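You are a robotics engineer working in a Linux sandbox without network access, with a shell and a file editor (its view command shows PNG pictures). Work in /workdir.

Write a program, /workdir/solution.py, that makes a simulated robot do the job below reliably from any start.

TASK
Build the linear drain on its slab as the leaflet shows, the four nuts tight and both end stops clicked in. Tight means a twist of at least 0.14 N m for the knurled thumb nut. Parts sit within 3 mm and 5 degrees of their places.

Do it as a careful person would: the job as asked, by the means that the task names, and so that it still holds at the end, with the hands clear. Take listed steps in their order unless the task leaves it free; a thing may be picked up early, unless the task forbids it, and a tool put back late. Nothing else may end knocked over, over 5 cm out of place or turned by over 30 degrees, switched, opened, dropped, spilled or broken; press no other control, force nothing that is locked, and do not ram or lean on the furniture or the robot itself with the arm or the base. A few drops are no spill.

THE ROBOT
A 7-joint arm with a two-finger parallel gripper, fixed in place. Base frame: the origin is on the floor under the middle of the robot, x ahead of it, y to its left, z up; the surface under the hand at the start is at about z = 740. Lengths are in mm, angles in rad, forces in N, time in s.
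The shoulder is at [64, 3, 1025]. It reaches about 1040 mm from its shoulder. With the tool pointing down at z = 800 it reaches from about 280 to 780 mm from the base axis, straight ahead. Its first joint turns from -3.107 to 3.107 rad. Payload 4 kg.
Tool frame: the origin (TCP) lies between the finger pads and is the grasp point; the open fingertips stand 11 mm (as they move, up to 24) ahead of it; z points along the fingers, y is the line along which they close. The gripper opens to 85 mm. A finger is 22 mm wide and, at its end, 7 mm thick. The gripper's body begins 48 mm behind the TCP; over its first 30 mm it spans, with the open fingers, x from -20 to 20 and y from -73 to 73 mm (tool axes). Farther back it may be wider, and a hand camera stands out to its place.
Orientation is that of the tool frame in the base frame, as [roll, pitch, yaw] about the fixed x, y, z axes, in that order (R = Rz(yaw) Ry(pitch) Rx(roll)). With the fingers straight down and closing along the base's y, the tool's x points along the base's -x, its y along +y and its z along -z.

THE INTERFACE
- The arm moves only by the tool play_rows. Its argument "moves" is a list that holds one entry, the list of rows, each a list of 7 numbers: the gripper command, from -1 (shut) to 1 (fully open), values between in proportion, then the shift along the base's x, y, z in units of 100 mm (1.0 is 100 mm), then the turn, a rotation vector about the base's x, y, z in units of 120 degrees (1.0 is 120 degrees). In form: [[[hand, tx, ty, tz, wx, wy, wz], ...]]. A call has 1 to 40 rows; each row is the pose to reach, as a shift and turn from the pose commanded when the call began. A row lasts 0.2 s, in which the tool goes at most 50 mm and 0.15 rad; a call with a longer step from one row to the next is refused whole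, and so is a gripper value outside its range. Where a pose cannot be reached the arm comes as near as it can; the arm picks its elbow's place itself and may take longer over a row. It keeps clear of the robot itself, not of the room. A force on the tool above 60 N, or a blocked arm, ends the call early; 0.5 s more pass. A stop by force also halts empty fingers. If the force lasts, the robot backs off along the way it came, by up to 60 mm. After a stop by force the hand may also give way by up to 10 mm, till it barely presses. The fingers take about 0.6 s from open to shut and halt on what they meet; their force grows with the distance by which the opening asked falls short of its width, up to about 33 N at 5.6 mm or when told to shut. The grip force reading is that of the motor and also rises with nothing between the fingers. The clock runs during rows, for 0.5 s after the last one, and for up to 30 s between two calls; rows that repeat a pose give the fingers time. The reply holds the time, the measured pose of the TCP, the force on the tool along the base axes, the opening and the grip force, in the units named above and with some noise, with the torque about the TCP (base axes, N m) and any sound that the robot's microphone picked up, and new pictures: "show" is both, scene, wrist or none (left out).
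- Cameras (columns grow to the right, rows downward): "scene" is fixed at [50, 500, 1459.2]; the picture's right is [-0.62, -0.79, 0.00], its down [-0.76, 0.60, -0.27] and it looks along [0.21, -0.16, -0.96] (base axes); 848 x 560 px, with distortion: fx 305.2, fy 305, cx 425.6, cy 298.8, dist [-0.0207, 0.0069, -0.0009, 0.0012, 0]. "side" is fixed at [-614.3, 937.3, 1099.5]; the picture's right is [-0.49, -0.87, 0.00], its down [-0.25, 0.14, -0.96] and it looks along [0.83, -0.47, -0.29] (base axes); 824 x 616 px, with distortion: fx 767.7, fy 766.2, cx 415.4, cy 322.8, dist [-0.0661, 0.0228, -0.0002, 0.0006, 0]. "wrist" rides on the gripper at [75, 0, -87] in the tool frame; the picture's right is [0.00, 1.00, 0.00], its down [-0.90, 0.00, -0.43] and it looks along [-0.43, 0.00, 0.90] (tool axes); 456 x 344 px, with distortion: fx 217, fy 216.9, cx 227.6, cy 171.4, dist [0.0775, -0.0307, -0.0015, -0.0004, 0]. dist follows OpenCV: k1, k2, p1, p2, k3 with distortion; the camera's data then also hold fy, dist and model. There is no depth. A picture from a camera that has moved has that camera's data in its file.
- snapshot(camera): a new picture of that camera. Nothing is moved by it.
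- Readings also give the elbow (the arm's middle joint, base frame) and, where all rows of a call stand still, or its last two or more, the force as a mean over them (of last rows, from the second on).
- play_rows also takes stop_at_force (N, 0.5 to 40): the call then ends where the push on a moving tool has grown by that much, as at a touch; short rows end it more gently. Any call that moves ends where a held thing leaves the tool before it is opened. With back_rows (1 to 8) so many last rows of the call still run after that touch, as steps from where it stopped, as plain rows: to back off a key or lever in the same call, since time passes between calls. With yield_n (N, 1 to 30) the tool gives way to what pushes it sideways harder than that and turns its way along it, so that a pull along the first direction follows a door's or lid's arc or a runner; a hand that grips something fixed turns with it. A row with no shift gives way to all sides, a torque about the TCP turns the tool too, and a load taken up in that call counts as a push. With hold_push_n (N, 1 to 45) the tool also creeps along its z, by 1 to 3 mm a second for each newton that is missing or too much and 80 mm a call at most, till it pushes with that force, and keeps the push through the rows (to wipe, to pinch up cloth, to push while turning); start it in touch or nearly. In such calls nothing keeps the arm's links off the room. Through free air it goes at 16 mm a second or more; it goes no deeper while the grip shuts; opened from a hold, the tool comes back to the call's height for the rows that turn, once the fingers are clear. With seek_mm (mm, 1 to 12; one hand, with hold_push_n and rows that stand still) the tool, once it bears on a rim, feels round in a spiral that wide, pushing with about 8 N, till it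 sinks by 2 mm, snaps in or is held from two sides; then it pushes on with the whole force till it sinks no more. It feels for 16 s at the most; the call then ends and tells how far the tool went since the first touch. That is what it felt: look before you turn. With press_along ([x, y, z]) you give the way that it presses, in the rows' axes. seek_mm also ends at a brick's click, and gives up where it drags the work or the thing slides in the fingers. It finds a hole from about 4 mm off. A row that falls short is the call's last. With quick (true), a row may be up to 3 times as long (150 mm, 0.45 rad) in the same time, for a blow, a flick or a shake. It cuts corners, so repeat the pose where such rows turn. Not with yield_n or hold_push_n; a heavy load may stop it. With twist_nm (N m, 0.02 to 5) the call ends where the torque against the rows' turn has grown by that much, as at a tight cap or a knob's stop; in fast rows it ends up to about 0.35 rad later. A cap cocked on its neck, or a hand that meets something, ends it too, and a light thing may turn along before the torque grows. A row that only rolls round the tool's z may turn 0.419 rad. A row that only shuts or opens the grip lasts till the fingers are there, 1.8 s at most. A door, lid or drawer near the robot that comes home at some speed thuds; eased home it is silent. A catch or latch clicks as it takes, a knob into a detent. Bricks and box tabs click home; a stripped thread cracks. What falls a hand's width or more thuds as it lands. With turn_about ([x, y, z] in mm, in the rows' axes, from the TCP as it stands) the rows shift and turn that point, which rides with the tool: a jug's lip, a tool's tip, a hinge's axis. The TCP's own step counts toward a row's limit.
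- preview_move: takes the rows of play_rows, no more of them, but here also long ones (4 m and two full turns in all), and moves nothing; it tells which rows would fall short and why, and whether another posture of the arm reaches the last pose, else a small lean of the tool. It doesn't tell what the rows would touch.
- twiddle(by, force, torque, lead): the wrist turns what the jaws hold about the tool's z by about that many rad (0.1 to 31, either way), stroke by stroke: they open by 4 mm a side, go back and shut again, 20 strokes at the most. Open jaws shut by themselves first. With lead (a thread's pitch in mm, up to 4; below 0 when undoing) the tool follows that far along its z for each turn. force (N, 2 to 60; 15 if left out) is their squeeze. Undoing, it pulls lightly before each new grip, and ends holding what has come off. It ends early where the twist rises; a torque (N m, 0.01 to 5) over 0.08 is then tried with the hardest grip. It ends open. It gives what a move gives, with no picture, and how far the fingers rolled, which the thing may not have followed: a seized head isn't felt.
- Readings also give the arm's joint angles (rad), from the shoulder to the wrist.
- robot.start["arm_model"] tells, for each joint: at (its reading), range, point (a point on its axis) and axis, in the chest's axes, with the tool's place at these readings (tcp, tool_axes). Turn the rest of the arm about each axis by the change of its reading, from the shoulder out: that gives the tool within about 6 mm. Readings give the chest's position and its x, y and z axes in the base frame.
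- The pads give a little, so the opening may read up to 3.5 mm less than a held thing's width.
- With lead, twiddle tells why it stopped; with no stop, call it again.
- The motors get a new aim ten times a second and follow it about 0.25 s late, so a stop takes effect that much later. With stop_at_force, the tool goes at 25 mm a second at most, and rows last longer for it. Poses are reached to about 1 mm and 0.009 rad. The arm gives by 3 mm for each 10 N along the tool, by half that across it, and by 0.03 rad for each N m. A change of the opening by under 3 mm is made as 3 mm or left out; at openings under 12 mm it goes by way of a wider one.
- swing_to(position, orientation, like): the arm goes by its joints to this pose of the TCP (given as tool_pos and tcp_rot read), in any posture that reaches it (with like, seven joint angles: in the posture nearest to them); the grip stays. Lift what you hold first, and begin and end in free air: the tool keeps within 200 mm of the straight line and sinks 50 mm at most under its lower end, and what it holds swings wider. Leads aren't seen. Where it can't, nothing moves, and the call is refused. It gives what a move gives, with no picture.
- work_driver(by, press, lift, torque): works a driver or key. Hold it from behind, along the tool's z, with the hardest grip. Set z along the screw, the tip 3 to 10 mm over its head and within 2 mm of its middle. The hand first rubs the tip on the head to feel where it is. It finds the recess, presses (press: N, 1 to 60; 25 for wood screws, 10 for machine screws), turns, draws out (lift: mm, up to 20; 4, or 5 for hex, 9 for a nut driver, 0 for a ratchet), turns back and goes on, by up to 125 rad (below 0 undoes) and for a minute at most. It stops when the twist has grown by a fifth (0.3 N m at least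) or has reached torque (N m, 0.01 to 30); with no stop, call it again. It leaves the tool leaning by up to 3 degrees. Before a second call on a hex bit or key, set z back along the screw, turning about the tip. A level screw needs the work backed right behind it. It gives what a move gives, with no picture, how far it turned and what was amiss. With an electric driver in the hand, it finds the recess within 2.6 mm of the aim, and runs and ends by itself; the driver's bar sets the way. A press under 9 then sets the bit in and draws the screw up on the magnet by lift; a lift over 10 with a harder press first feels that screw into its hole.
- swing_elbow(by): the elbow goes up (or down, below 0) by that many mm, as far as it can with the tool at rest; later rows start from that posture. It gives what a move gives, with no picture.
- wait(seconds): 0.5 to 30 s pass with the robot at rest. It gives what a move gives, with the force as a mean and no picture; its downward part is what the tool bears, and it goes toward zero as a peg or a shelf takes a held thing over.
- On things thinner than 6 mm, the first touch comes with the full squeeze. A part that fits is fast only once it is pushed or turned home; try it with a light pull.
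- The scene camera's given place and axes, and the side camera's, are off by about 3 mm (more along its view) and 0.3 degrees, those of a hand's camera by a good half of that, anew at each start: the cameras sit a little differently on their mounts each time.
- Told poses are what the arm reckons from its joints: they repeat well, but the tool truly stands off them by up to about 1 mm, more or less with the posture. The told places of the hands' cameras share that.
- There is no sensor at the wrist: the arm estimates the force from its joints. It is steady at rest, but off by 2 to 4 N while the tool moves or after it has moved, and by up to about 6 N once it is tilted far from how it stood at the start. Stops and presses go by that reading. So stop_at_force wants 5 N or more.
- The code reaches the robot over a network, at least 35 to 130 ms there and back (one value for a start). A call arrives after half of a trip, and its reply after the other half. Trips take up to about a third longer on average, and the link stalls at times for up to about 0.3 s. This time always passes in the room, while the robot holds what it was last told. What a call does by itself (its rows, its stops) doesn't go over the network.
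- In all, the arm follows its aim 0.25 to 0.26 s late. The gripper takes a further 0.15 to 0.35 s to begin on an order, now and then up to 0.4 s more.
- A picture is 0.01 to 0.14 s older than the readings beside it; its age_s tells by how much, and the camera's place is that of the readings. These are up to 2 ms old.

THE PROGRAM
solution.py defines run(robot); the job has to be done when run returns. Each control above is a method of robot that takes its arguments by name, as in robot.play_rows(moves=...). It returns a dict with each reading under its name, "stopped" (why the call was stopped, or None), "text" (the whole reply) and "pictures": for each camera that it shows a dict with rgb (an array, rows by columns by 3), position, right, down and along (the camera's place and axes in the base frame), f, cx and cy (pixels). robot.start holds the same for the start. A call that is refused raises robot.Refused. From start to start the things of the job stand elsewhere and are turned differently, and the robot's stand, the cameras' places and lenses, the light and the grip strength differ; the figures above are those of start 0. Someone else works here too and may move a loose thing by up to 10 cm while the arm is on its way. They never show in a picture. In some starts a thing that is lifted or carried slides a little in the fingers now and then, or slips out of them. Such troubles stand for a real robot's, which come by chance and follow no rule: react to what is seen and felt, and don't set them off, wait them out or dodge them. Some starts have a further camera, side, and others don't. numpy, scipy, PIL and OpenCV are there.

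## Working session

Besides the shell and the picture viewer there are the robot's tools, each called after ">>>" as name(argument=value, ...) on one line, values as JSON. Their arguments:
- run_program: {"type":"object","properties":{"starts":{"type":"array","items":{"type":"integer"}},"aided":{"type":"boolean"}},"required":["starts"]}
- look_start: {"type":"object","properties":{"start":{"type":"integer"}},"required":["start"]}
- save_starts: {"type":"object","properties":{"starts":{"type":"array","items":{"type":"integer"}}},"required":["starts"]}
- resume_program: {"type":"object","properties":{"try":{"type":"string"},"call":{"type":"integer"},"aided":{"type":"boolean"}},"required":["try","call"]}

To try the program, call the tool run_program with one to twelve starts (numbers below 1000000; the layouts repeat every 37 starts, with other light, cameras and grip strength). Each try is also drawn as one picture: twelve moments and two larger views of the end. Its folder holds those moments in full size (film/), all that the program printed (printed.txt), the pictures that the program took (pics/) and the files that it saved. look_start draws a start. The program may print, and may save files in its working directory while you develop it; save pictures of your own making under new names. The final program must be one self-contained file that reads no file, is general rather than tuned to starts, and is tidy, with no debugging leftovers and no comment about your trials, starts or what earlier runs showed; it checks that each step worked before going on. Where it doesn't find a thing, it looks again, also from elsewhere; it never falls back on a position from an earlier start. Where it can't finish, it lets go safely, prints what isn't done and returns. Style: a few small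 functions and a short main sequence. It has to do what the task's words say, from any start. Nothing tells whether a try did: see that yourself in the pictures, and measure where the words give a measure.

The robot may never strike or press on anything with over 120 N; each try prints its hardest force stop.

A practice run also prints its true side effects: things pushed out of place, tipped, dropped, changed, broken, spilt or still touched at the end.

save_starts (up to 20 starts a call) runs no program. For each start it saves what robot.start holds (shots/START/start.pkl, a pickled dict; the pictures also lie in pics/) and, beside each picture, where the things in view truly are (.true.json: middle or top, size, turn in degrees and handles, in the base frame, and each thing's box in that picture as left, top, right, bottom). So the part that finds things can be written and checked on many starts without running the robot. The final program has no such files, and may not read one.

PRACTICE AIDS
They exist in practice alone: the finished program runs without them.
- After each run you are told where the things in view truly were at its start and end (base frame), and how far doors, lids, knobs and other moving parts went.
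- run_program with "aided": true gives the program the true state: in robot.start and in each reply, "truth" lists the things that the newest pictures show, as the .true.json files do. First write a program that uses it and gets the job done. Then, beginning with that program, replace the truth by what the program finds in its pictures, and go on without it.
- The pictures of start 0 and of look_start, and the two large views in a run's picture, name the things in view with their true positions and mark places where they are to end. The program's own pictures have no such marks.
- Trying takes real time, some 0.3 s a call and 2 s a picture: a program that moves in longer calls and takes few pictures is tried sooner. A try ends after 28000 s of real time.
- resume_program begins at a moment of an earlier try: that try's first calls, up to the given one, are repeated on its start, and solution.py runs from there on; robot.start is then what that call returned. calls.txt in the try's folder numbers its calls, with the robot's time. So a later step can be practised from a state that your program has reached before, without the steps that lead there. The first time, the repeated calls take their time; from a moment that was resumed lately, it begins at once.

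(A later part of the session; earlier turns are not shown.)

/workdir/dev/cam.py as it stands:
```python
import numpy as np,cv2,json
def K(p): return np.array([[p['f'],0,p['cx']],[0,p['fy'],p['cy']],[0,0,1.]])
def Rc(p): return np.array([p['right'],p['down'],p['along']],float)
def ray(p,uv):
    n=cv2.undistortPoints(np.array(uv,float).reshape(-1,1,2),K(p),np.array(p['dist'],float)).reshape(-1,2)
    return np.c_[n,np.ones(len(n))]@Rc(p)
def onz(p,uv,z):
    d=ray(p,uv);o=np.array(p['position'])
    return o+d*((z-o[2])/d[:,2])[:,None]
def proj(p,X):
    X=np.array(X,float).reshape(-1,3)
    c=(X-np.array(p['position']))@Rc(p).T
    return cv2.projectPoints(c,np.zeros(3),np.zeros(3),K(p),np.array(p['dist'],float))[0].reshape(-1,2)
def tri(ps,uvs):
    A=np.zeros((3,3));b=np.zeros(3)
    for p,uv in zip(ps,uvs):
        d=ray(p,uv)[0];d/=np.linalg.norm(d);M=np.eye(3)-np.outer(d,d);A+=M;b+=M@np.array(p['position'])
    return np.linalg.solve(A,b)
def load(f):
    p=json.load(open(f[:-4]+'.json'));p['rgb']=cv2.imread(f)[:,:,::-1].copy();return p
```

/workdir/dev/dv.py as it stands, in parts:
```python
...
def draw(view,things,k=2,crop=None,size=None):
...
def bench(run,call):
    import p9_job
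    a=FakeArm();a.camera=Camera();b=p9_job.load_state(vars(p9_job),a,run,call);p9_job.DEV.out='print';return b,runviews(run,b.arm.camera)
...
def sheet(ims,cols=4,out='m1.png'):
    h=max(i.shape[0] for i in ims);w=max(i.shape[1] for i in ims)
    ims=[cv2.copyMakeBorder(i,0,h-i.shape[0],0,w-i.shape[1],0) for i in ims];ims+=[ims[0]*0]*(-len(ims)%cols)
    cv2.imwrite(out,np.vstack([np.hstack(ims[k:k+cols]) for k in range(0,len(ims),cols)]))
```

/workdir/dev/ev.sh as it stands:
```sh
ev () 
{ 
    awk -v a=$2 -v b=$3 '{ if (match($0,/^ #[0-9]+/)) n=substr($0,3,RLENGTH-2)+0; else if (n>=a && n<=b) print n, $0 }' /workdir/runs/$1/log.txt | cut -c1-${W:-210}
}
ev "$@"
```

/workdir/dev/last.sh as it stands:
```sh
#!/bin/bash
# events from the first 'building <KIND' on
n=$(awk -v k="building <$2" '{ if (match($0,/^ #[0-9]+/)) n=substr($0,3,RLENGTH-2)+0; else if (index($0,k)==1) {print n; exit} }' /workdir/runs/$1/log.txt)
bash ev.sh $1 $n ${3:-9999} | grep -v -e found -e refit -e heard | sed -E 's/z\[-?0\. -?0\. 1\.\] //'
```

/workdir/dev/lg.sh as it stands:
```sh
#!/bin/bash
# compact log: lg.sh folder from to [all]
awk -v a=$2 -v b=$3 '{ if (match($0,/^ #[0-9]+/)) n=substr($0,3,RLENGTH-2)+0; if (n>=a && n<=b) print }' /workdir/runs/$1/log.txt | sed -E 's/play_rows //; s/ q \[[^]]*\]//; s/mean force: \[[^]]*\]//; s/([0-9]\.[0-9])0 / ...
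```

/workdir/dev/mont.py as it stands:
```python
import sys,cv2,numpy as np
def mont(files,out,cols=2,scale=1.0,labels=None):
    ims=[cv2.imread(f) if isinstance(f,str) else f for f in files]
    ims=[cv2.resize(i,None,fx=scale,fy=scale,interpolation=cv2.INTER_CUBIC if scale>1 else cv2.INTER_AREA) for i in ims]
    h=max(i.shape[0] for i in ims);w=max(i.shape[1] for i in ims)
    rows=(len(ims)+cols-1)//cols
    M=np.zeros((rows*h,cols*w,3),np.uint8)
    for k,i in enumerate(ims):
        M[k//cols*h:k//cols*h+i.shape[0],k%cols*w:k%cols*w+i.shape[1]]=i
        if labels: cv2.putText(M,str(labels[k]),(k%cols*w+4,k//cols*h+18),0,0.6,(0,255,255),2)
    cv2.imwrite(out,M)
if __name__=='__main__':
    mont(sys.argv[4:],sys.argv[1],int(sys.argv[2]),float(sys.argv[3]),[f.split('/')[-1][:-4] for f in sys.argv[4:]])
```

>>> run_program(starts=[87,88,89,90,91,92,93,94,95,96,97,98])

```text
start 87: the program ran to its end; ended at 1821 s after 500 calls; force stops 0; side effects: none; picture: runs/021_start87/film.png
truly, at the start (base frame, mm): outlet seal middle [432.0, 339.0, 763.0], turned -44.0 degrees; height sleeve middle [493.0, 495.0, 748.0], turned 47.0 degrees; height sleeve middle [394.0, 203.0, 768.0], turned 87.0 degrees; height sleeve middle [428.0, 186.0, 768.0], turned -44.0 degrees; height sleeve middle [480.0, 147.0, 768.0], turned 103.0 degrees; drain channel middle [42.0, 804.0, 779.0], turned 48.0 degrees; support bridge middle [555.0, 318.0, 766.0], turned -44.0 degrees; support bridge middle [610.0, 258.0, 766.0], turned -58.0 degrees; odour trap middle [486.0, 287.0, 765.0], turned -44.0 degrees; hair sieve middle [540.0, 235.0, 767.0], turned -44.0 degrees; tile carrier middle [130.0, 723.0, 756.0], turned 48.0 degrees; stone strip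 middle [536.0, 447.0, 758.0], turned 46.0 degrees; stone strip middle [590.0, 395.0, 758.0], turned 46.0 degrees; stone strip middle [644.0, 343.0, 758.0], turned 46.0 degrees; knurled thumb nut middle [378.0, 307.0, 763.0], turned -92.0 degrees; knurled thumb nut middle [421.0, 260.0, 766.0], turned -44.0 degrees
truly, at the end (base frame, mm): outlet seal middle [289.0, 558.0, 779.0], turned 0.0 degrees; height sleeve middle [189.0, 577.0, 776.0], turned -14.0 degrees; height sleeve middle [309.0, 458.0, 776.0], turned 131.0 degrees; height sleeve middle [270.0, 658.0, 776.0], turned 4.0 degrees; height sleeve middle [390.0, 538.0, 776.0], turned 150.0 degrees; drain channel middle [289.0, 559.0, 795.0], turned 134.0 degrees; support bridge middle [240.0, 608.0, 809.0], turned -46.0 degrees; support bridge middle [339.0, 508.0, 809.0], turned -46.0 degrees; odour trap middle [289.0, 558.0, 790.0], turned -29.0 degrees; hair sieve middle [289.0, 559.0, 803.0], turned -11.0 degrees; tile carrier middle [132.0, 719.0, 756.0], turned 47.0 degrees; stone strip middle [536.0, 447.0, 758.0], turned 46.0 degrees; stone strip middle [590.0, 395.0, 758.0], turned 46.0 degrees; stone strip middle [644.0, 343.0, 758.0], turned 46.0 degrees; knurled thumb nut middle [189.0, 578.0, 809.0], turned -59.0 degrees; knurled thumb nut middle [269.0, 659.0, 809.0], turned -42.0 degrees
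Stopped, as the carrier is not fast in its seat. Not done: carrier, strip, strip, strip.

start 88: the program ran to its end; ended at 1863 s after 520 calls; force stops 0; side effects: none; picture: runs/021_start88/film.png
truly, at the start (base frame, mm): outlet seal middle [541.0, 251.0, 763.0], turned -45.0 degrees; height sleeve middle [441.0, 200.0, 768.0], turned 130.0 degrees; height sleeve middle [508.0, 122.0, 768.0], turned -13.0 degrees; height sleeve middle [748.0, 152.0, 748.0], turned 45.0 degrees; height sleeve middle [662.0, 257.0, 768.0], turned 45.0 degrees; drain channel middle [123.0, 685.0, 779.0], turned 45.0 degrees; support bridge middle [616.0, 93.0, 766.0], turned 85.0 degrees; support bridge middle [703.0, 188.0, 766.0], turned -45.0 degrees; odour trap middle [553.0, 51.0, 765.0], turned -80.0 degrees; hair sieve middle [647.0, 145.0, 767.0], turned -45.0 degrees; tile carrier middle [208.0, 601.0, 756.0], turned 45.0 degrees; stone strip middle [617.0, 358.0, 758.0], turned 130.0 degrees; stone strip middle [700.0, 304.0, 758.0], turned 45.0 degrees; stone strip middle [782.0, 215.0, 757.0], turned 144.0 degrees; knurled thumb nut middle [489.0, 211.0, 766.0], turned -45.0 degrees; knurled thumb nut middle [528.0, 172.0, 766.0], turned -45.0 degrees
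truly, at the end (base frame, mm): outlet seal middle [396.0, 453.0, 779.0], turned -15.0 degrees; height sleeve middle [377.0, 552.0, 776.0], turned 164.0 degrees; height sleeve middle [417.0, 352.0, 776.0], turned -3.0 degrees; height sleeve middle [296.0, 471.0, 776.0], turned 12.0 degrees; height sleeve middle [496.0, 432.0, 776.0], turned 89.0 degrees; drain channel middle [396.0, 453.0, 795.0], turned 135.0 degrees; support bridge middle [347.0, 503.0, 809.0], turned 135.0 degrees; support bridge middle [446.0, 404.0, 809.0], turned -45.0 degrees; odour trap middle [397.0, 453.0, 790.0], turned -39.0 degrees; hair sieve middle [397.0, 454.0, 803.0], turned -1.0 degrees; tile carrier middle [397.0, 454.0, 823.0], turned 135.0 degrees; stone strip middle [341.0, 510.0, 829.0], turned -45.0 degrees; stone strip middle [455.0, 395.0, 829.0], turned 135.0 degrees; stone strip middle [398.0, 452.0, 829.0], turned -45.0 degrees; knurled thumb nut middle [416.0, 352.0, 809.0], turned -50.0 degrees; knurled thumb nut middle [376.0, 553.0, 809.0], turned -26.0 degrees
The drain is built.

start 89: the program ran to its end; ended at 1960 s after 560 calls; force stops 0; side effects: none; picture: runs/021_start89/film.png
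truly, at the start (base frame, mm): outlet seal middle [470.0, 251.0, 763.0], turned -45.0 degrees; height sleeve middle [384.0, 177.0, 768.0], turned -45.0 degrees; height sleeve middle [424.0, 138.0, 768.0], turned -45.0 degrees; height sleeve middle [554.0, 139.0, 768.0], turned 124.0 degrees; height sleeve middle [507.0, 11.0, 756.0], turned -32.0 degrees; drain channel middle [46.0, 678.0, 779.0], turned 45.0 degrees; support bridge middle [593.0, 228.0, 766.0], turned -45.0 degrees; support bridge middle [342.0, 220.0, 748.0], turned -100.0 degrees; odour trap middle [523.0, 198.0, 765.0], turned -45.0 degrees; hair sieve middle [622.0, 176.0, 767.0], turned 116.0 degrees; tile carrier middle [131.0, 594.0, 756.0], turned 45.0 degrees; stone strip middle [576.0, 357.0, 758.0], turned 45.0 degrees; stone strip middle [629.0, 304.0, 758.0], turned 45.0 degrees; stone strip middle [696.0, 204.0, 757.0], turned -63.0 degrees; knurled thumb nut middle [418.0, 211.0, 766.0], turned -45.0 degrees; knurled thumb nut middle [457.0, 172.0, 766.0], turned -45.0 degrees
truly, at the end (base frame, mm): outlet seal middle [326.0, 452.0, 779.0], turned -23.0 degrees; height sleeve middle [306.0, 552.0, 776.0], turned -15.0 degrees; height sleeve middle [346.0, 352.0, 776.0], turned 10.0 degrees; height sleeve middle [426.0, 432.0, 776.0], turned -166.0 degrees; height sleeve middle [226.0, 471.0, 776.0], turned 40.0 degrees; drain channel middle [326.0, 452.0, 795.0], turned 135.0 degrees; support bridge middle [375.0, 404.0, 809.0], turned -45.0 degrees; support bridge middle [276.0, 502.0, 809.0], turned 135.0 degrees; odour trap middle [326.0, 453.0, 790.0], turned -26.0 degrees; hair sieve middle [326.0, 452.0, 803.0], turned 152.0 degrees; tile carrier middle [325.0, 454.0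, 823.0], turned 135.0 degrees; stone strip middle [384.0, 396.0, 829.0], turned 135.0 degrees; stone strip middle [267.0, 511.0, 829.0], turned 135.0 degrees; stone strip middle [327.0, 452.0, 829.0], turned 135.0 degrees; knurled thumb nut middle [346.0, 351.0, 809.0], turned -52.0 degrees; knurled thumb nut middle [306.0, 552.0, 809.0], turned 29.0 degrees
The drain is built.

start 90: the program ran to its end; ended at 1822 s after 528 calls; force stops 0; side effects: none; picture: runs/021_start90/film.png
truly, at the start (base frame, mm): outlet seal middle [539.0, -12.0, 758.0], turned -145.0 degrees; height sleeve middle [479.0, 269.0, 748.0], turned 49.0 degrees; height sleeve middle [646.0, 42.0, 748.0], turned -136.0 degrees; height sleeve middle [583.0, 148.0, 768.0], turned 93.0 degrees; height sleeve middle [456.0, 84.0, 768.0], turned 155.0 degrees; drain channel middle [125.0, 671.0, 779.0], turned 44.0 degrees; support bridge middle [628.0, 192.0, 766.0], turned -45.0 degrees; support bridge middle [668.0, 153.0, 766.0], turned -45.0 degrees; odour trap middle [520.0, 184.0, 765.0], turned -150.0 degrees; hair sieve middle [612.0, 110.0, 767.0], turned -45.0 degrees; tile carrier middle [209.0, 585.0, 756.0], turned 44.0 degrees; stone strip middle [612.0, 322.0, 758.0], turned 45.0 degrees; stone strip middle [665.0, 269.0, 758.0], turned 45.0 degrees; stone strip middle [718.0, 216.0, 758.0], turned 45.0 degrees; knurled thumb nut middle [434.0, 198.0, 763.0], turned 128.0 degrees; knurled thumb nut middle [493.0, 136.0, 766.0], turned -45.0 degrees
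truly, at the end (base frame, mm): outlet seal middle [360.0, 417.0, 779.0], turned -60.0 degrees; height sleeve middle [341.0, 517.0, 776.0], turned 135.0 degrees; height sleeve middle [261.0, 437.0, 776.0], turned 62.0 degrees; height sleeve middle [460.0, 397.0, 776.0], turned 135.0 degrees; height sleeve middle [381.0, 317.0, 776.0], turned -170.0 degrees; drain channel middle [360.0, 418.0, 795.0], turned 135.0 degrees; support bridge middle [311.0, 467.0, 809.0], turned -45.0 degrees; support bridge middle [410.0, 369.0, 809.0], turned -45.0 degrees; odour trap middle [361.0, 418.0, 790.0], turned -122.0 degrees; hair sieve middle [361.0, 419.0, 803.0], turned -50.0 degrees; tile carrier middle [361.0, 418.0, 823.0], turned 135.0 degrees; stone strip middle [419.0, 360.0, 829.0], turned 135.0 degrees; stone strip middle [361.0, 418.0, 829.0], turned 135.0 degrees; stone strip middle [303.0, 475.0, 829.0], turned 135.0 degrees; knurled thumb nut middle [260.0, 436.0, 809.0], turned -51.0 degrees; knurled thumb nut middle [341.0, 517.0, 809.0], turned -23.0 degrees
The drain is built.

start 91: the program ran to its end; ended at 1936 s after 590 calls; force stops 0; side effects: none; picture: runs/021_start91/film.png
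truly, at the start (base frame, mm): outlet seal middle [506.0, 357.0, 763.0], turned -45.0 degrees; height sleeve middle [580.0, 130.0, 748.0], turned 36.0 degrees; height sleeve middle [673.0, 283.0, 768.0], turned 166.0 degrees; height sleeve middle [555.0, 124.0, 756.0], turned 97.0 degrees; height sleeve middle [517.0, 210.0, 768.0], turned -45.0 degrees; drain channel middle [112.0, 802.0, 779.0], turned 46.0 degrees; support bridge middle [628.0, 334.0, 766.0], turned -45.0 degrees; support bridge middle [471.0, 156.0, 748.0], turned 121.0 degrees; odour trap middle [571.0, 296.0, 765.0], turned 121.0 degrees; hair sieve middle [612.0, 251.0, 767.0], turned -45.0 degrees; tile carrier middle [199.0, 719.0, 756.0], turned 46.0 degrees; stone strip middle [612.0, 463.0, 758.0], turned 45.0 degrees; stone strip middle [665.0, 410.0, 758.0], turned 45.0 degrees; stone strip middle [718.0, 357.0, 758.0], turned 45.0 degrees; knurled thumb nut middle [453.0, 317.0, 766.0], turned -45.0 degrees; knurled thumb nut middle [493.0, 278.0, 766.0], turned -45.0 degrees
truly, at the end (base frame, mm): outlet seal middle [360.0, 559.0, 779.0], turned -21.0 degrees; height sleeve middle [260.0, 579.0, 776.0], turned -39.0 degrees; height sleeve middle [461.0, 539.0, 776.0], turned 146.0 degrees; height sleeve middle [341.0, 658.0, 776.0], turned 152.0 degrees; height sleeve middle [380.0, 459.0, 776.0], turned -19.0 degrees; drain channel middle [361.0, 559.0, 795.0], turned 135.0 degrees; support bridge middle [409.0, 510.0, 809.0], turned -45.0 degrees; support bridge middle [311.0, 609.0, 809.0], turned 135.0 degrees; odour trap middle [361.0, 560.0, 790.0], turned 128.0 degrees; hair sieve middle [361.0, 559.0, 803.0], turned -25.0 degrees; tile carrier middle [361.0, 559.0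, 823.0], turned 135.0 degrees; stone strip middle [303.0, 617.0, 829.0], turned 135.0 degrees; stone strip middle [418.0, 502.0, 829.0], turned 134.0 degrees; stone strip middle [362.0, 559.0, 829.0], turned 135.0 degrees; knurled thumb nut middle [260.0, 578.0, 809.0], turned -35.0 degrees; knurled thumb nut middle [381.0, 458.0, 809.0], turned -43.0 degrees
The drain is built.

start 92: the program ran to its end; ended at 1960 s after 573 calls; force stops 0; side effects: none; picture: runs/021_start92/film.png
truly, at the start (base frame, mm): outlet seal middle [541.0, 251.0, 763.0], turned -45.0 degrees; height sleeve middle [506.0, 50.0, 748.0], turned -46.0 degrees; height sleeve middle [436.0, 182.0, 768.0], turned 104.0 degrees; height sleeve middle [802.0, 198.0, 748.0], turned -114.0 degrees; height sleeve middle [650.0, 107.0, 768.0], turned 26.0 degrees; drain channel middle [138.0, 684.0, 779.0], turned 47.0 degrees; support bridge middle [748.0, 169.0, 748.0], turned 169.0 degrees; support bridge middle [631.0, 139.0, 766.0], turned -48.0 degrees; odour trap middle [594.0, 198.0, 765.0], turned -45.0 degrees; hair sieve middle [655.0, 221.0, 767.0], turned -76.0 degrees; tile carrier middle [226.0, 603.0, 756.0], turned 47.0 degrees; stone strip middle [647.0, 357.0, 758.0], turned 45.0 degrees; stone strip middle [700.0, 304.0, 758.0], turned 45.0 degrees; stone strip middle [753.0, 251.0, 758.0], turned 45.0 degrees; knurled thumb nut middle [489.0, 211.0, 766.0], turned -45.0 degrees; knurled thumb nut middle [528.0, 172.0, 766.0], turned -45.0 degrees
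truly, at the end (base frame, mm): outlet seal middle [396.0, 452.0, 779.0], turned -15.0 degrees; height sleeve middle [376.0, 552.0, 776.0], turned 48.0 degrees; height sleeve middle [496.0, 432.0, 776.0], turned 119.0 degrees; height sleeve middle [296.0, 472.0, 776.0], turned -133.0 degrees; height sleeve middle [417.0, 352.0, 776.0], turned 98.0 degrees; drain channel middle [396.0, 452.0, 795.0], turned 135.0 degrees; support bridge middle [347.0, 501.0, 809.0], turned -45.0 degrees; support bridge middle [446.0, 403.0, 809.0], turned -45.0 degrees; odour trap middle [397.0, 452.0, 790.0], turned -22.0 degrees; hair sieve middle [396.0, 452.0, 803.0], turned -46.0 degrees; tile carrier middle [397.0, 452.0, 823.0], turned 135.0 degrees; stone strip middle [454.0, 395.0, 829.0], turned 135.0 degrees; stone strip middle [397.0, 452.0, 829.0], turned 135.0 degrees; stone strip middle [340.0, 510.0, 829.0], turned 135.0 degrees; knurled thumb nut middle [416.0, 352.0, 809.0], turned -47.0 degrees; knurled thumb nut middle [376.0, 553.0, 809.0], turned -21.0 degrees
The drain is built.

start 93: the program ran to its end; ended at 1805 s after 506 calls; force stops 0; side effects: none; picture: runs/021_start93/film.png
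truly, at the start (base frame, mm): outlet seal middle [435.0, 216.0, 763.0], turned -45.0 degrees; height sleeve middle [409.0, 88.0, 768.0], turned -61.0 degrees; height sleeve middle [409.0, 36.0, 756.0], turned 31.0 degrees; height sleeve middle [342.0, 79.0, 748.0], turned -47.0 degrees; height sleeve middle [558.0, 57.0, 756.0], turned -84.0 degrees; drain channel middle [15.0, 637.0, 779.0], turned 45.0 degrees; support bridge middle [557.0, 192.0, 766.0], turned -45.0 degrees; support bridge middle [597.0, 153.0, 766.0], turned -45.0 degrees; odour trap middle [498.0, 153.0, 765.0], turned -139.0 degrees; hair sieve middle [541.0, 110.0, 767.0], turned -45.0 degrees; tile carrier middle [100.0, 553.0, 756.0], turned 45.0 degrees; stone strip middle [541.0, 322.0, 758.0], turned 45.0 degrees; stone strip middle [594.0, 269.0, 758.0], turned 45.0 degrees; stone strip middle [647.0, 216.0, 758.0], turned 45.0 degrees; knurled thumb nut middle [383.0, 176.0, 766.0], turned -45.0 degrees; knurled thumb nut middle [422.0, 136.0, 766.0], turned -45.0 degrees
truly, at the end (base frame, mm): outlet seal middle [290.0, 417.0, 779.0], turned -15.0 degrees; height sleeve middle [390.0, 396.0, 776.0], turned -33.0 degrees; height sleeve middle [311.0, 317.0, 776.0], turned 72.0 degrees; height sleeve middle [190.0, 437.0, 776.0], turned 116.0 degrees; height sleeve middle [271.0, 517.0, 776.0], turned -16.0 degrees; drain channel middle [290.0, 418.0, 795.0], turned 135.0 degrees; support bridge middle [241.0, 468.0, 809.0], turned -45.0 degrees; support bridge middle [340.0, 368.0, 809.0], turned -45.0 degrees; odour trap middle [290.0, 417.0, 790.0], turned -102.0 degrees; hair sieve middle [290.0, 418.0, 803.0], turned 1.0 degrees; tile carrier middle [291.0, 418.0,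 823.0], turned 135.0 degrees; stone strip middle [235.0, 475.0, 829.0], turned 135.0 degrees; stone strip middle [292.0, 417.0, 829.0], turned 135.0 degrees; stone strip middle [349.0, 360.0, 829.0], turned 135.0 degrees; knurled thumb nut middle [270.0, 517.0, 809.0], turned -35.0 degrees; knurled thumb nut middle [391.0, 397.0, 809.0], turned -45.0 degrees
The drain is built.

start 94: the program ran to its end; ended at 2868 s after 1077 calls; force stops 0; side effects: none; picture: runs/021_start94/film.png
truly, at the start (base frame, mm): outlet seal middle [529.0, 315.0, 763.0], turned -41.0 degrees; height sleeve middle [433.0, 263.0, 768.0], turned 14.0 degrees; height sleeve middle [523.0, 111.0, 748.0], turned 125.0 degrees; height sleeve middle [622.0, 107.0, 748.0], turned 51.0 degrees; height sleeve middle [673.0, 280.0, 768.0], turned 105.0 degrees; drain channel middle [134.0, 771.0, 779.0], turned 45.0 degrees; support bridge middle [757.0, 242.0, 748.0], turned 85.0 degrees; support bridge middle [699.0, 185.0, 748.0], turned 54.0 degrees; odour trap middle [586.0, 265.0, 765.0], turned -41.0 degrees; hair sieve middle [642.0, 216.0, 767.0], turned -41.0 degrees; tile carrier middle [164.0, 631.0, 756.0], turned 53.0 degrees; stone strip middle [628.0, 428.0, 758.0], turned 49.0 degrees; stone strip middle [684.0, 378.0, 758.0], turned 49.0 degrees; stone strip middle [741.0, 329.0, 758.0], turned 49.0 degrees; knurled thumb nut middle [480.0, 271.0, 766.0], turned -41.0 degrees; knurled thumb nut middle [522.0, 235.0, 766.0], turned -41.0 degrees
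truly, at the end (base frame, mm): outlet seal middle [396.0, 524.0, 779.0], turned -14.0 degrees; height sleeve middle [296.0, 543.0, 776.0], turned 150.0 degrees; height sleeve middle [416.0, 423.0, 776.0], turned -82.0 degrees; height sleeve middle [376.0, 623.0, 776.0], turned -45.0 degrees; height sleeve middle [496.0, 503.0, 776.0], turned 122.0 degrees; drain channel middle [396.0, 524.0, 795.0], turned 135.0 degrees; support bridge middle [757.0, 242.0, 748.0], turned 85.0 degrees; support bridge middle [699.0, 185.0, 748.0], turned 54.0 degrees; odour trap middle [586.0, 265.0, 765.0], turned -41.0 degrees; hair sieve middle [642.0, 216.0, 767.0], turned -41.0 degrees; tile carrier middle [164.0, 631.0, 756.0], turned 53.0 degrees; stone strip middle [628.0, 428.0, 758.0], turned 49.0 degrees; stone strip middle [684.0, 378.0, 758.0], turned 49.0 degrees; stone strip middle [741.0, 329.0, 758.0], turned 49.0 degrees; knurled thumb nut middle [376.0, 624.0, 809.0], turned -44.0 degrees; knurled thumb nut middle [496.0, 503.0, 809.0], turned -47.0 degrees
Stopped, as no nut is to be seen. Not done: nut, end stop, end stop, trap, sieve, bridge, bridge, carrier, strip, strip, strip.

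start 95: the program ran to its end; ended at 2093 s after 621 calls; force stops 0; side effects: none; picture: runs/021_start95/film.png
truly, at the start (base frame, mm): outlet seal middle [506.0, 286.0, 763.0], turned -45.0 degrees; height sleeve middle [419.0, 213.0, 768.0], turned -45.0 degrees; height sleeve middle [459.0, 173.0, 768.0], turned -45.0 degrees; height sleeve middle [499.0, 134.0, 768.0], turned -45.0 degrees; height sleeve middle [482.0, 85.0, 748.0], turned 130.0 degrees; drain channel middle [99.0, 712.0, 779.0], turned 45.0 degrees; support bridge middle [628.0, 263.0, 766.0], turned -45.0 degrees; support bridge middle [668.0, 223.0, 766.0], turned -45.0 degrees; odour trap middle [559.0, 233.0, 765.0], turned -45.0 degrees; hair sieve middle [619.0, 151.0, 767.0], turned -151.0 degrees; tile carrier middle [184.0, 628.0, 756.0], turned 45.0 degrees; stone strip middle [612.0, 392.0, 758.0], turned 45.0 degrees; stone strip middle [665.0, 339.0, 758.0], turned 45.0 degrees; stone strip middle [718.0, 286.0, 758.0], turned 45.0 degrees; knurled thumb nut middle [426.0, 297.0, 754.0], turned 136.0 degrees; knurled thumb nut middle [493.0, 207.0, 766.0], turned -45.0 degrees
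truly, at the end (base frame, mm): outlet seal middle [361.0, 488.0, 779.0], turned 68.0 degrees; height sleeve middle [341.0, 588.0, 776.0], turned -14.0 degrees; height sleeve middle [461.0, 468.0, 776.0], turned -24.0 degrees; height sleeve middle [381.0, 387.0, 776.0], turned -13.0 degrees; height sleeve middle [261.0, 508.0, 776.0], turned 165.0 degrees; drain channel middle [362.0, 489.0, 795.0], turned 135.0 degrees; support bridge middle [411.0, 440.0, 809.0], turned -45.0 degrees; support bridge middle [312.0, 539.0, 809.0], turned -45.0 degrees; odour trap middle [361.0, 489.0, 790.0], turned -28.0 degrees; hair sieve middle [361.0, 488.0, 803.0], turned -101.0 degrees; tile carrier middle [362.0, 490.0, 823.0], turned 135.0 degrees; stone strip middle [361.0, 490.0, 829.0], turned 135.0 degrees; stone strip middle [304.0, 548.0, 829.0], turned 135.0 degrees; stone strip middle [419.0, 432.0, 829.0], turned 135.0 degrees; knurled thumb nut middle [341.0, 588.0, 809.0], turned 128.0 degrees; knurled thumb nut middle [462.0, 468.0, 809.0], turned -65.0 degrees
The drain is built.

start 96: the program ran to its end; ended at 1842 s after 529 calls; force stops 0; side effects: none; picture: runs/021_start96/film.png
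truly, at the start (base frame, mm): outlet seal middle [506.0, 286.0, 763.0], turned -45.0 degrees; height sleeve middle [428.0, 278.0, 756.0], turned 80.0 degrees; height sleeve middle [494.0, 81.0, 748.0], turned -22.0 degrees; height sleeve middle [394.0, 220.0, 768.0], turned -38.0 degrees; height sleeve middle [554.0, 97.0, 768.0], turned 127.0 degrees; drain channel middle [85.0, 709.0, 779.0], turned 46.0 degrees; support bridge middle [628.0, 263.0, 766.0], turned -45.0 degrees; support bridge middle [794.0, 269.0, 748.0], turned 144.0 degrees; odour trap middle [559.0, 233.0, 765.0], turned -45.0 degrees; hair sieve middle [663.0, 229.0, 767.0], turned 112.0 degrees; tile carrier middle [171.0, 625.0, 756.0], turned 46.0 degrees; stone strip middle [612.0, 392.0, 758.0], turned 45.0 degrees; stone strip middle [665.0, 339.0, 758.0], turned 45.0 degrees; stone strip middle [718.0, 286.0, 758.0], turned 45.0 degrees; knurled thumb nut middle [453.0, 247.0, 766.0], turned -45.0 degrees; knurled thumb nut middle [493.0, 207.0, 766.0], turned -45.0 degrees
truly, at the end (base frame, mm): outlet seal middle [361.0, 488.0, 779.0], turned -21.0 degrees; height sleeve middle [341.0, 588.0, 776.0], turned 52.0 degrees; height sleeve middle [261.0, 508.0, 776.0], turned -152.0 degrees; height sleeve middle [381.0, 388.0, 776.0], turned -24.0 degrees; height sleeve middle [461.0, 468.0, 776.0], turned 160.0 degrees; drain channel middle [361.0, 488.0, 795.0], turned 135.0 degrees; support bridge middle [410.0, 439.0, 809.0], turned -45.0 degrees; support bridge middle [312.0, 538.0, 809.0], turned 135.0 degrees; odour trap middle [361.0, 488.0, 790.0], turned -25.0 degrees; hair sieve middle [360.0, 487.0, 803.0], turned 146.0 degrees; tile carrier middle [362.0, 488.0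, 823.0], turned 135.0 degrees; stone strip middle [304.0, 546.0, 829.0], turned 135.0 degrees; stone strip middle [420.0, 431.0, 829.0], turned 135.0 degrees; stone strip middle [363.0, 488.0, 829.0], turned 135.0 degrees; knurled thumb nut middle [341.0, 588.0, 809.0], turned -40.0 degrees; knurled thumb nut middle [461.0, 467.0, 809.0], turned -51.0 degrees
The drain is built.

start 97: the program ran to its end; ended at 1866 s after 530 calls; force stops 0; side effects: none; picture: runs/021_start97/film.png
truly, at the start (base frame, mm): outlet seal middle [470.0, 322.0, 763.0], turned -45.0 degrees; height sleeve middle [506.0, 100.0, 768.0], turned -6.0 degrees; height sleeve middle [379.0, 198.0, 748.0], turned -39.0 degrees; height sleeve middle [397.0, 251.0, 768.0], turned -37.0 degrees; height sleeve middle [432.0, 123.0, 748.0], turned -48.0 degrees; drain channel middle [77.0, 770.0, 779.0], turned -139.0 degrees; support bridge middle [593.0, 298.0, 766.0], turned -45.0 degrees; support bridge middle [659.0, 244.0, 760.0], turned -115.0 degrees; odour trap middle [523.0, 269.0, 765.0], turned -45.0 degrees; hair sieve middle [576.0, 216.0, 767.0], turned -45.0 degrees; tile carrier middle [141.0, 658.0, 756.0], turned 46.0 degrees; stone strip middle [576.0, 428.0, 758.0], turned 45.0 degrees; stone strip middle [629.0, 375.0, 758.0], turned 45.0 degrees; stone strip middle [682.0, 322.0, 758.0], turned 45.0 degrees; knurled thumb nut middle [418.0, 282.0, 766.0], turned -45.0 degrees; knurled thumb nut middle [458.0, 243.0, 766.0], turned -45.0 degrees
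truly, at the end (base frame, mm): outlet seal middle [325.0, 523.0, 779.0], turned -36.0 degrees; height sleeve middle [425.0, 503.0, 776.0], turned 49.0 degrees; height sleeve middle [305.0, 623.0, 776.0], turned 57.0 degrees; height sleeve middle [345.0, 423.0, 776.0], turned -13.0 degrees; height sleeve middle [225.0, 544.0, 776.0], turned 10.0 degrees; drain channel middle [325.0, 523.0, 795.0], turned -45.0 degrees; support bridge middle [375.0, 474.0, 809.0], turned -45.0 degrees; support bridge middle [276.0, 574.0, 809.0], turned -45.0 degrees; odour trap middle [325.0, 524.0, 790.0], turned -34.0 degrees; hair sieve middle [325.0, 524.0, 803.0], turned -1.0 degrees; tile carrier middle [325.0, 525.0, 823.0], turned 135.0 degrees; stone strip middle [383.0, 466.0, 829.0], turned 135.0 degrees; stone strip middle [326.0, 524.0, 829.0], turned 134.0 degrees; stone strip middle [269.0, 582.0, 829.0], turned 135.0 degrees; knurled thumb nut middle [306.0, 623.0, 809.0], turned -46.0 degrees; knurled thumb nut middle [426.0, 503.0, 809.0], turned -33.0 degrees
The drain is built.

start 98: the program ran to its end; ended at 1985 s after 576 calls; force stops 0; side effects: none; picture: runs/021_start98/film.png
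truly, at the start (base frame, mm): outlet seal middle [499.0, 283.0, 763.0], turned -46.0 degrees; height sleeve middle [486.0, 108.0, 768.0], turned 89.0 degrees; height sleeve middle [665.0, 153.0, 748.0], turned -108.0 degrees; height sleeve middle [561.0, 126.0, 768.0], turned -22.0 degrees; height sleeve middle [383.0, 221.0, 768.0], turned 79.0 degrees; drain channel middle [99.0, 735.0, 779.0], turned 45.0 degrees; support bridge middle [621.0, 257.0, 766.0], turned -46.0 degrees; support bridge middle [535.0, 248.0, 766.0], turned 130.0 degrees; odour trap middle [443.0, 149.0, 765.0], turned 43.0 degrees; hair sieve middle [602.0, 188.0, 767.0], turned -47.0 degrees; tile carrier middle [152.0, 607.0, 756.0], turned -130.0 degrees; stone strip middle [607.0, 387.0, 758.0], turned 44.0 degrees; stone strip middle [659.0, 333.0, 758.0], turned 44.0 degrees; stone strip middle [711.0, 279.0, 758.0], turned 44.0 degrees; knurled thumb nut middle [446.0, 244.0, 766.0], turned -46.0 degrees; knurled thumb nut middle [505.0, 200.0, 763.0], turned 93.0 degrees
truly, at the end (base frame, mm): outlet seal middle [360.0, 487.0, 779.0], turned -24.0 degrees; height sleeve middle [340.0, 587.0, 776.0], turned 157.0 degrees; height sleeve middle [260.0, 507.0, 776.0], turned 118.0 degrees; height sleeve middle [461.0, 466.0, 776.0], turned 13.0 degrees; height sleeve middle [381.0, 386.0, 776.0], turned 90.0 degrees; drain channel middle [361.0, 487.0, 795.0], turned 135.0 degrees; support bridge middle [312.0, 536.0, 809.0], turned -46.0 degrees; support bridge middle [410.0, 436.0, 809.0], turned 135.0 degrees; odour trap middle [361.0, 486.0, 790.0], turned 57.0 degrees; hair sieve middle [361.0, 486.0, 803.0], turned -12.0 degrees; tile carrier middle [361.0, 486.0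, 823.0], turned -46.0 degrees; stone strip middle [305.0, 544.0, 829.0], turned 134.0 degrees; stone strip middle [417.0, 428.0, 829.0], turned 134.0 degrees; stone strip middle [361.0, 486.0, 829.0], turned 134.0 degrees; knurled thumb nut middle [380.0, 386.0, 809.0], turned -59.0 degrees; knurled thumb nut middle [341.0, 587.0, 809.0], turned -51.0 degrees
The drain is built.
```

```bash
cd /workdir/dev; cat > mis.sh <<'E'
#!/bin/bash
for d in /workdir/runs/$1*; do echo -n "${d##*start}: "; awk '{ if (match($0,/^ #[0-9]+/)) n=substr($0,3,RLENGTH-2)+0; else if ($1=="MISHAP"||$1=="NO") {sub(/MISHAP /,""); sub(/ \[.*/,""); if ($0!=last) printf "#%d %s; ", n, $0; else printf "+"; last=$0} } END {print ""}' $d/log.txt; done
E
chmod +x mis.sh; ./mis.sh 021; W=190 ./last.sh 021_start87 carrier | head -60
```

```text
87: #414 the arm did not get there with the carrier; #429 the carrier is not fast in its seat; #435 the carrier has moved; #445 the carrier is not fast in its seat; #454 the carrier is not in the fingers; +#473 the carrier has moved; #483 the carrier is not fast in its seat; #489 the carrier has moved; #499 the carrier is not fast in its seat; 
88: 
89: #57 the sleeve is not in the fingers; #155 the nut has moved; #539 the strip does not go into its seat; 
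90: #360 the sieve has moved; 
91: #57 the sleeve is not in the fingers; +#392 the sieve is not in the fingers; 
92: #413 NO GRASP <bridge; +
93: 
94: #66 NO GRASP <sleeve; +++#170 the sleeve has moved; #194 NO GRASP <sleeve; #198 the sleeve has moved; #246 NO GRASP <sleeve; +++++#320 the sleeve has moved; #344 NO GRASP <sleeve; ++#376 the sleeve has moved; #400 NO GRASP <sleeve; +#430 the sleeve has moved; #454 NO GRASP <sleeve; #473 the sleeve is not in its seat; #648 no nut is to be seen; #672 NO GRASP <nut; #708 no nut is to be seen; ++++++++
95: #33 NO GRASP <seal; +++++++#83 there is no way to grip the seal; #209 the nut has moved; 
96: 
97: 
98: #492 the strip has moved; #511 the strip is not in the fingers; 
407 building <carrier [131.8 722.6 757.3] x47.7 s0.94> 1.63 60 60 47.67 134.55
414 short [157.61 -163.4 9.87]
414 MISHAP the arm did not get there with the carrier
421 relocated [-2.22 0.51 0.01 0. 0. 0.05] 0.89
423 inspected carrier [-1.65 2.06 0.11 -0.17] 0.40
425 inspected carrier [-2.71 0.46 0.04 0.] 0.59
428 pressed -4.11
429 MISHAP the carrier is not fast in its seat
431 relocated [0. -0.25 -0.02 0. 0. 0.01] 0.88
433 building <carrier [283.4 557.6 825.1] x-45.4 s0.61> 1.13 60 60 -45.42 134.60
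435 MISHAP the carrier has moved
437 relocated [0.05 -0.04 -0.02 0. 0. 0.01] 0.88
439 inspected carrier [-2.03 2.2 0.12 -0.21] 0.39
441 inspected carrier [-2.68 0.53 0.04 0.] 0.59
444 pressed -4.01
445 MISHAP the carrier is not fast in its seat
447 relocated [0.13 -0.17 -0.03 0. 0. 0.01] 0.88
449 building <carrier [282.7 558.2 823.2] x-45.4 s0.60> 4.01 60 60 134.58 134.60
454 MISHAP the carrier is not in the fingers
458 relocated [0.03 -0.18 0. 0. 0. 0.] 0.88
460 building <carrier [282.9 557.8 823.6] x-45.4 s0.61> 2.77 60 60 134.58 134.60
465 MISHAP the carrier is not in the fingers
469 relocated [0.15 -0.19 0.08 0. -0. -0.] 0.87
471 building <carrier [282.6 558.1 823.1] x-45.4 s0.60> 3.68 60 60 -45.41 134.60
473 MISHAP the carrier has moved
475 relocated [0.22 -0.04 0. 0. 0. -0.] 0.88
477 inspected carrier [-2.02 2.15 0.09 -0.08] 0.41
479 inspected carrier [-3.01 0.46 0.04 -0.03] 0.60
482 pressed -3.91
483 short [0. -0.2 3.1]
483 MISHAP the carrier is not fast in its seat
485 relocated [0.09 -0.22 0.04 0. 0. -0.01] 0.88
487 building <carrier [283.3 557.6 824.7] x-45.4 s0.61> 2.49 60 60 -45.42 134.60
489 MISHAP the carrier has moved
491 relocated [-0. -0.15 -0.03 0. 0. -0.] 0.88
493 inspected carrier [-1.83 2.17 0.09 -0.05] 0.40
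495 inspected carrier [-2.99 0.49 0.04 -0.] 0.59
498 pressed -4.11
499 MISHAP the carrier is not fast in its seat
```

```bash
cd /workdir/dev; W=420 ./lg.sh 021_start87 406 420; grep -E '^ #41[2-6] ' /workdir/runs/021_start87/log.txt | grep -o 'q \[[^]]*\]'; echo; W=170 bash ev.sh 021_start94 0 130 | grep -v -e 'found s[ltie]' -e 'found b' -e 'found c' -e 'found tr' | head -50
```

```text
 #406 t1618.9 [126.3 668.5 895.1] F [-0.9 -2.2 0.3] w 85.3 g 0.1  
refit <carrier [131.8 722.6 757.3] z[-0. 0. 1.] x47.7 s0.94> [-0.01 0.07 -0.05 -0. -0. 0.13]
building <carrier [131.8 722.6 757.3] z[-0. 0. 1.] x47.7 s0.94> 1.63 60 60 47.67 134.55
 #408 t1623.5 [132.4 722.1 790.] F [-0.4 -2.7 1.3] w 85.3 g 0.1 
refit <carrier [131.6 722.8 755.2] z[0.01 -0.01 1.] x47.6 s1.01> [-0.25 0.23 -2.06 0.54 0.6 -0.08]
refit <carrier [131.8 722.7 757.1] z[-0. 0. 1.] x47.6 s0.94> [0.22 -0.17 1.88 -0.54 -0.6 0.05]
 #410 t1626.7 [131.5 722.9 790.4] F [-0.6 -1.8 -0.5] w 60.3 g 0.1  
 #411 {'stop_at_force': 8} t1628.3 [131.7 722.6 775.3] F [0.3 -3. -0.1] w 60.3 g 0.1 
 #412 t1629.9 [131.7 722.7 775.5] F [-0.2 -2. 2.9] w 45.5 g 40.9  
 #413 t1631.0 [131.7 722.4 790.3] F [-0.8 -2.2 -2.6] w 45.5 g 40.6 
 #414 t1632.5 [131.9 721.3 848.8] F [0.1 -1.5 -1.3] w 45.5 g 41.1 out of reach, approached as far as the arm can: row 2 (row 2: joint 4 at its end (1 is at the shoulder); short by 12.0 mm and 0.0 rad) 
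short [157.61 -163.4 9.87]
MISHAP the arm did not get there with the carrier
 #415 t1634.7 [131.4 718.5 872.8] F [-0.5 -2.6 0.] w 45.5 g 40.8 
 #416 {'stop_at_force': 6} t1643.8 [131.8 721.2 776.2] F [1.3 -2.1 -1.1] w 45.5 g 40.8 
 #417 {'stop_at_force': 6} t1645.3 [131.7 719.8 775.6] F [0. -1.7 1.2] w 45.5 g 40.9 stopped in row 2: the force on the tool changed by as much as was asked STOP
 #418 t1646.9 [131.7 719.8 775.6] F [0.1 -1.2 0.9] w 60.3 g 0.2  
 #419 t1648.4 [131.7 720.1 805.7] F [1. -1.5 0.6] w 60.3 g 0.1 
 #420 t1652.6 [270.2 507. 948.8] F [-0.5 -2.4 0.7] w 85.3 g 0.1  
q [1.5 1.4 -0.2 0.3 0.2 1.5 -0.7]
q [1.5 1.4 -0.2 0.2 0.2 1.5 -0.7]
q [1.5 1.4 -0.2 0. 0.2 1.7 -0.6]
q [1.5 1.3 -0. 0. 0. 1.8 -0.6]
q [1.6 1.4 1.3 0.4 -1.3 1.6 -0.5]

14 slab <slab [397.3 524. 760.3] z[-0. -0. 1.] x-45.1 s1.08> [1.18 0.57 0.5 -3.19 1.22 -0.58] [162.56 156.82 157.52]
31 found end stop [803.28 446.95 756.27] 0.41 <end stop [802.4 441.1 781.1] z[0.68 -0.73 -0.05] x43.0 s0.63>
31 found end stop [785.78 464.45 756.27] 0.39 <end stop [775.1 473.5 768.3] z[-0. -0. 1.] x37.1 s0.61>
31 found end stop [771.78 481.95 756.27] 0.35 <end stop [785.4 462.8 768.2] z[-0. -0. 1.] x40.0 s0.61>
31 found end stop [330.78 278.95 756.27] 0.33 <end stop [343.1 260.5 765.8] z[0.71 -0.7 -0.] x45.6 s0.55>
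31 found end stop [316.78 296.45 756.27] 0.32 <end stop [306.7 283.2 745.3] z[0.7 0.72 -0.] x-134.1 s0.45>
31 found end stop [572.28 376.95 768.27] 0.32 <end stop [569.8 373.6 770.] z[0.01 -0.02 1.] x138.6 s0.98>
31 found end stop [614.28 338.45 768.27] 0.31 <end stop [612.2 336.6 770.2] z[0.01 -0.02 1.] x138.8 s0.92>
31 found nut [806.78 443.45 756.27] 0.17 <nut [805.4 439.4 764.3] z[-0.47 0.18 0.86] x152.5 s0.51>
31 found nut [778.78 474.95 756.27] 0.16 <nut [783.9 470.3 756.9] z[-0.15 -0.36 0.92] x-117.2 s0.48>
31 found nut [803.28 439.95 768.27] 0.16 <nut [806.5 440.7 760.4] z[-0.42 0.05 0.91] x-176.6 s0.52>
31 found nut [789.28 464.45 756.27] 0.15 <nut [783.9 470.2 757.] z[-0.15 -0.36 0.92] x-117.3 s0.48>
31 found nut [474.28 261.45 756.27] 0.15 <nut [475.4 266.7 756.6] z[0.24 0.19 0.95] x2.7 s0.77>
31 found nut [768.28 485.45 756.27] 0.14 <nut [768.8 490.6 757.] z[-0.49 -0.08 0.87] x-177.5 s0.47>
31 found nut [351.78 257.95 756.27] 0.14 <nut [357.5 248.8 755.8] z[0.25 -0.35 0.91] x-57.2 s0.39>
31 found nut [792.78 450.45 768.27] 0.14 <nut [801.9 448.6 760.3] z[-0.44 -0.06 0.9] x-151.8 s0.50>
31 found nut [463.78 149.45 756.27] 0.14 <nut [464.7 143.6 755.6] z[0.16 0.48 0.86] x62.2 s0.40>
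31 found nut [376.28 233.45 756.27] 0.14 <nut [366. 240.7 756.] z[0.33 0.45 0.83] x57.4 s0.42>
31 found nut [362.28 247.45 756.27] 0.13 <nut [362.3 242.4 754.3] z[0. -0. 1.] x-2.8 s0.43>
31 found nut [561.78 191.45 756.27] 0.13 <nut [565.3 198.4 766.5] z[-0. 0. 1.] x178.8 s0.95>
31 found nut [344.78 271.95 756.27] 0.13 <nut [349.8 261.3 755.8] z[0.38 0.18 0.91] x27.5 s0.38>
31 found nut [519.78 226.45 756.27] 0.13 <nut [523. 235.2 766.4] z[-0. 0. 1.] x-177.8 s0.96>
31 found nut [778.78 460.95 768.27] 0.11 <nut [784.2 470.4 756.5] z[-0.13 -0.38 0.91] x-115.4 s0.46>
31 STATE 31 built 0 loose 19 cpu 53
33 refit <trap [587.4 264.9 765.7] z[0. -0. 1.] x0.0 s1.00> [0.31 -0.55 -0.11 0. 0. 2.35]
33 refit <seal [530.8 314.5 763.4] z[0. -0. 1.] x-131.2 s0.87> [0.41 -0.51 -0.06 0. 0. 0.33]
33 refit <nut [473.7 265.6 758.2] z[0.31 0.25 0.92] x1.6 s0.85> [-1.72 -1.08 1.58 -3.31 4.44 -0.1]
33 building <seal [530.8 314.5 763.4] z[0. -0. 1.] x-131.2 s0.87> 0.00 23 23 33.84 59.86
35 refit <seal [530.2 314.6 763.4] z[-0. 0. 1.] x-130.8 s0.84> [-0.59 0.16 0.08 -0. -0. 0.33]
35 refit <seal [530.5 314.6 763.5] z[0. -0. 1.] x-130.0 s0.88> [0.28 -0.03 0.08 0. 0. 0.82]
41 held seal [1.04 0.21 -1.26 -0.7] 0.76 [1.2 0.07 -1.6 -0.55] 0.75
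41 host [-0.03 -0.22 -0.07 0.01] 0.62 1032.75
43 lowered [0.21 -0.07 1.59]
44 pushed [0.31 0.13 1.49]
46 short [-0.27 0.03 8.1]
48 inspected seal [0.39 0.12 0.21 -0.04] 0.85
48 heard 
48 STATE 48 built 1 loose 18 cpu 56
50 refit <sleeve [673.8 279.9 768.3] z[0. -0. 1.] x-0.7 s0.96> [-0.14 -0.18 -0.05 0. 0. -0.]
50 refit <sieve [643.3 215.9 767.2] z[-0. 0. 1.] x-3.6 s0.83> [-0.17 -0.09 -0.04 -0. -0. -0.76]
50 refit <bridge [700.3 184.2 748.3] z[0.42 -0.91 0.] x115.1 s0.89> [-0.19 -0.16 -0.12 -0. -0. 0.01]
50 refit <trap [586.9 265.5 765.7] z[-0. 0. 1.] x-0.3 s0.89> [-0.44 0.61 0.04 -0. -0. -0.31]
50 building <sleeve [673.8 279.9 768.3] z[0. -0. 1.] x-0.7 s0.96> 0.02 31 31 29.31 44.86
52 refit <sleeve [673.6 279.9 768.3] z[-0. 0. 1.] x-2.3 s0.92> [-0.22 -0.01 0.01 -0. -0. -1.58]
52 refit <sleeve [673.7 279.9 768.3] z[0. -0. 1.] x-1.9 s1.01> [0.11 0.03 0.05 0. 0. 0.42]
58 held sleeve [0.43 0.02 -0.35 0.15] 0.78 [0.43 0.02 -0.35 0.15] 0.78
58 host [-0.08 0.05 -0.02 0.03] 0.73 1156.57
60 lowered [-0.12 -0.02 0.25]
64 inspected sleeve [-0.15 0.11 0.02 -0.] 0.88
64 heard 
```

```bash
cd /workdir/dev; grep 'found board' /workdir/runs/021_start94/log.txt; W=170 bash ev.sh 021_start95 31 90 | grep -v found | awk 'NR<9 || NR>40' | head -24;  W=170 bash ev.sh 021_start92 411 430 | grep -v found | head -16; cat > t32.py <<'E'
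from dv import *
from p9_job import *
b,V=bench('021_start94',31)
cs=sorted(V);print(cs[:12],b.boards)
ims=[draw(V[c],[(t.shape,t.pose) for t in b.boards+[b.slab]],1.4) for c in (cs[0],cs[7],cs[8],cs[11])]
sheet(ims,2)
E
python3 t32.py
```

```text
found board [604.28 293.95 750.27] 0.31 <board [658.8 348.2 746.1] z[-0. 0. 1.] x48.8 s0.78>
found board [213.28 753.95 750.27] 0.27 <board [163.9 743.9 746.4] z[-0. 0. 1.] x44.9 s0.91>
31 STATE 31 built 0 loose 20 cpu 52
33 refit <seal [311. 142.5 767.6] z[0.65 -0.76 0.] x-49.6 s0.17> [1.85 -1.03 0. -0. -0. 2.68]
33 NO GRASP <seal [311. 142.5 767.6] z[0.65 -0.76 0.] x-49.6 s0.17>
35 refit <seal [251.9 104.8 767.6] z[0.62 -0.78 0.] x-51.7 s0.54> [-0.52 -0.8 -0. -0. -0. -0.15]
35 NO GRASP <seal [251.9 104.8 767.6] z[0.62 -0.78 0.] x-51.7 s0.54>
49 refit <seal [273.3 163. 767.6] z[-0.32 0.95 -0.] x18.7 s0.25> [-1.94 -2.66 0.94 -0.12 -0.04 0.57]
49 NO GRASP <seal [273.3 163. 767.6] z[-0.32 0.95 -0.] x18.7 s0.25>
51 refit <seal [248.7 143.7 767.6] z[0.7 -0.71 0.] x-45.2 s0.48> [-0.82 0.83 -0. -0. -0. 0.14]
413 refit <bridge [589.3 178.8 759.9] z[1. 0. 0.] x-142.0 s0.53> [1.26 -0.65 -0.02 0. -0. 0.08]
413 NO GRASP <bridge [589.3 178.8 759.9] z[1. 0. 0.] x-142.0 s0.53>
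427 refit <bridge [589.4 178.7 759.9] z[1. 0. 0.] x0.2 s0.56> [0.03 -0.78 0.01 0. -0. 0.06]
427 NO GRASP <bridge [589.4 178.7 759.9] z[1. 0. 0.] x0.2 s0.56>
[2, 4, 6, 8, 10, 12, 14, 17, 19, 21, 23, 25] [<board [658.8 348.2 746.3] z[0. 0. 1.] x48.8 s0.78>, <board [163.9 743.9 746.3] z[0. 0. 1.] x44.9 s0.91>]
```

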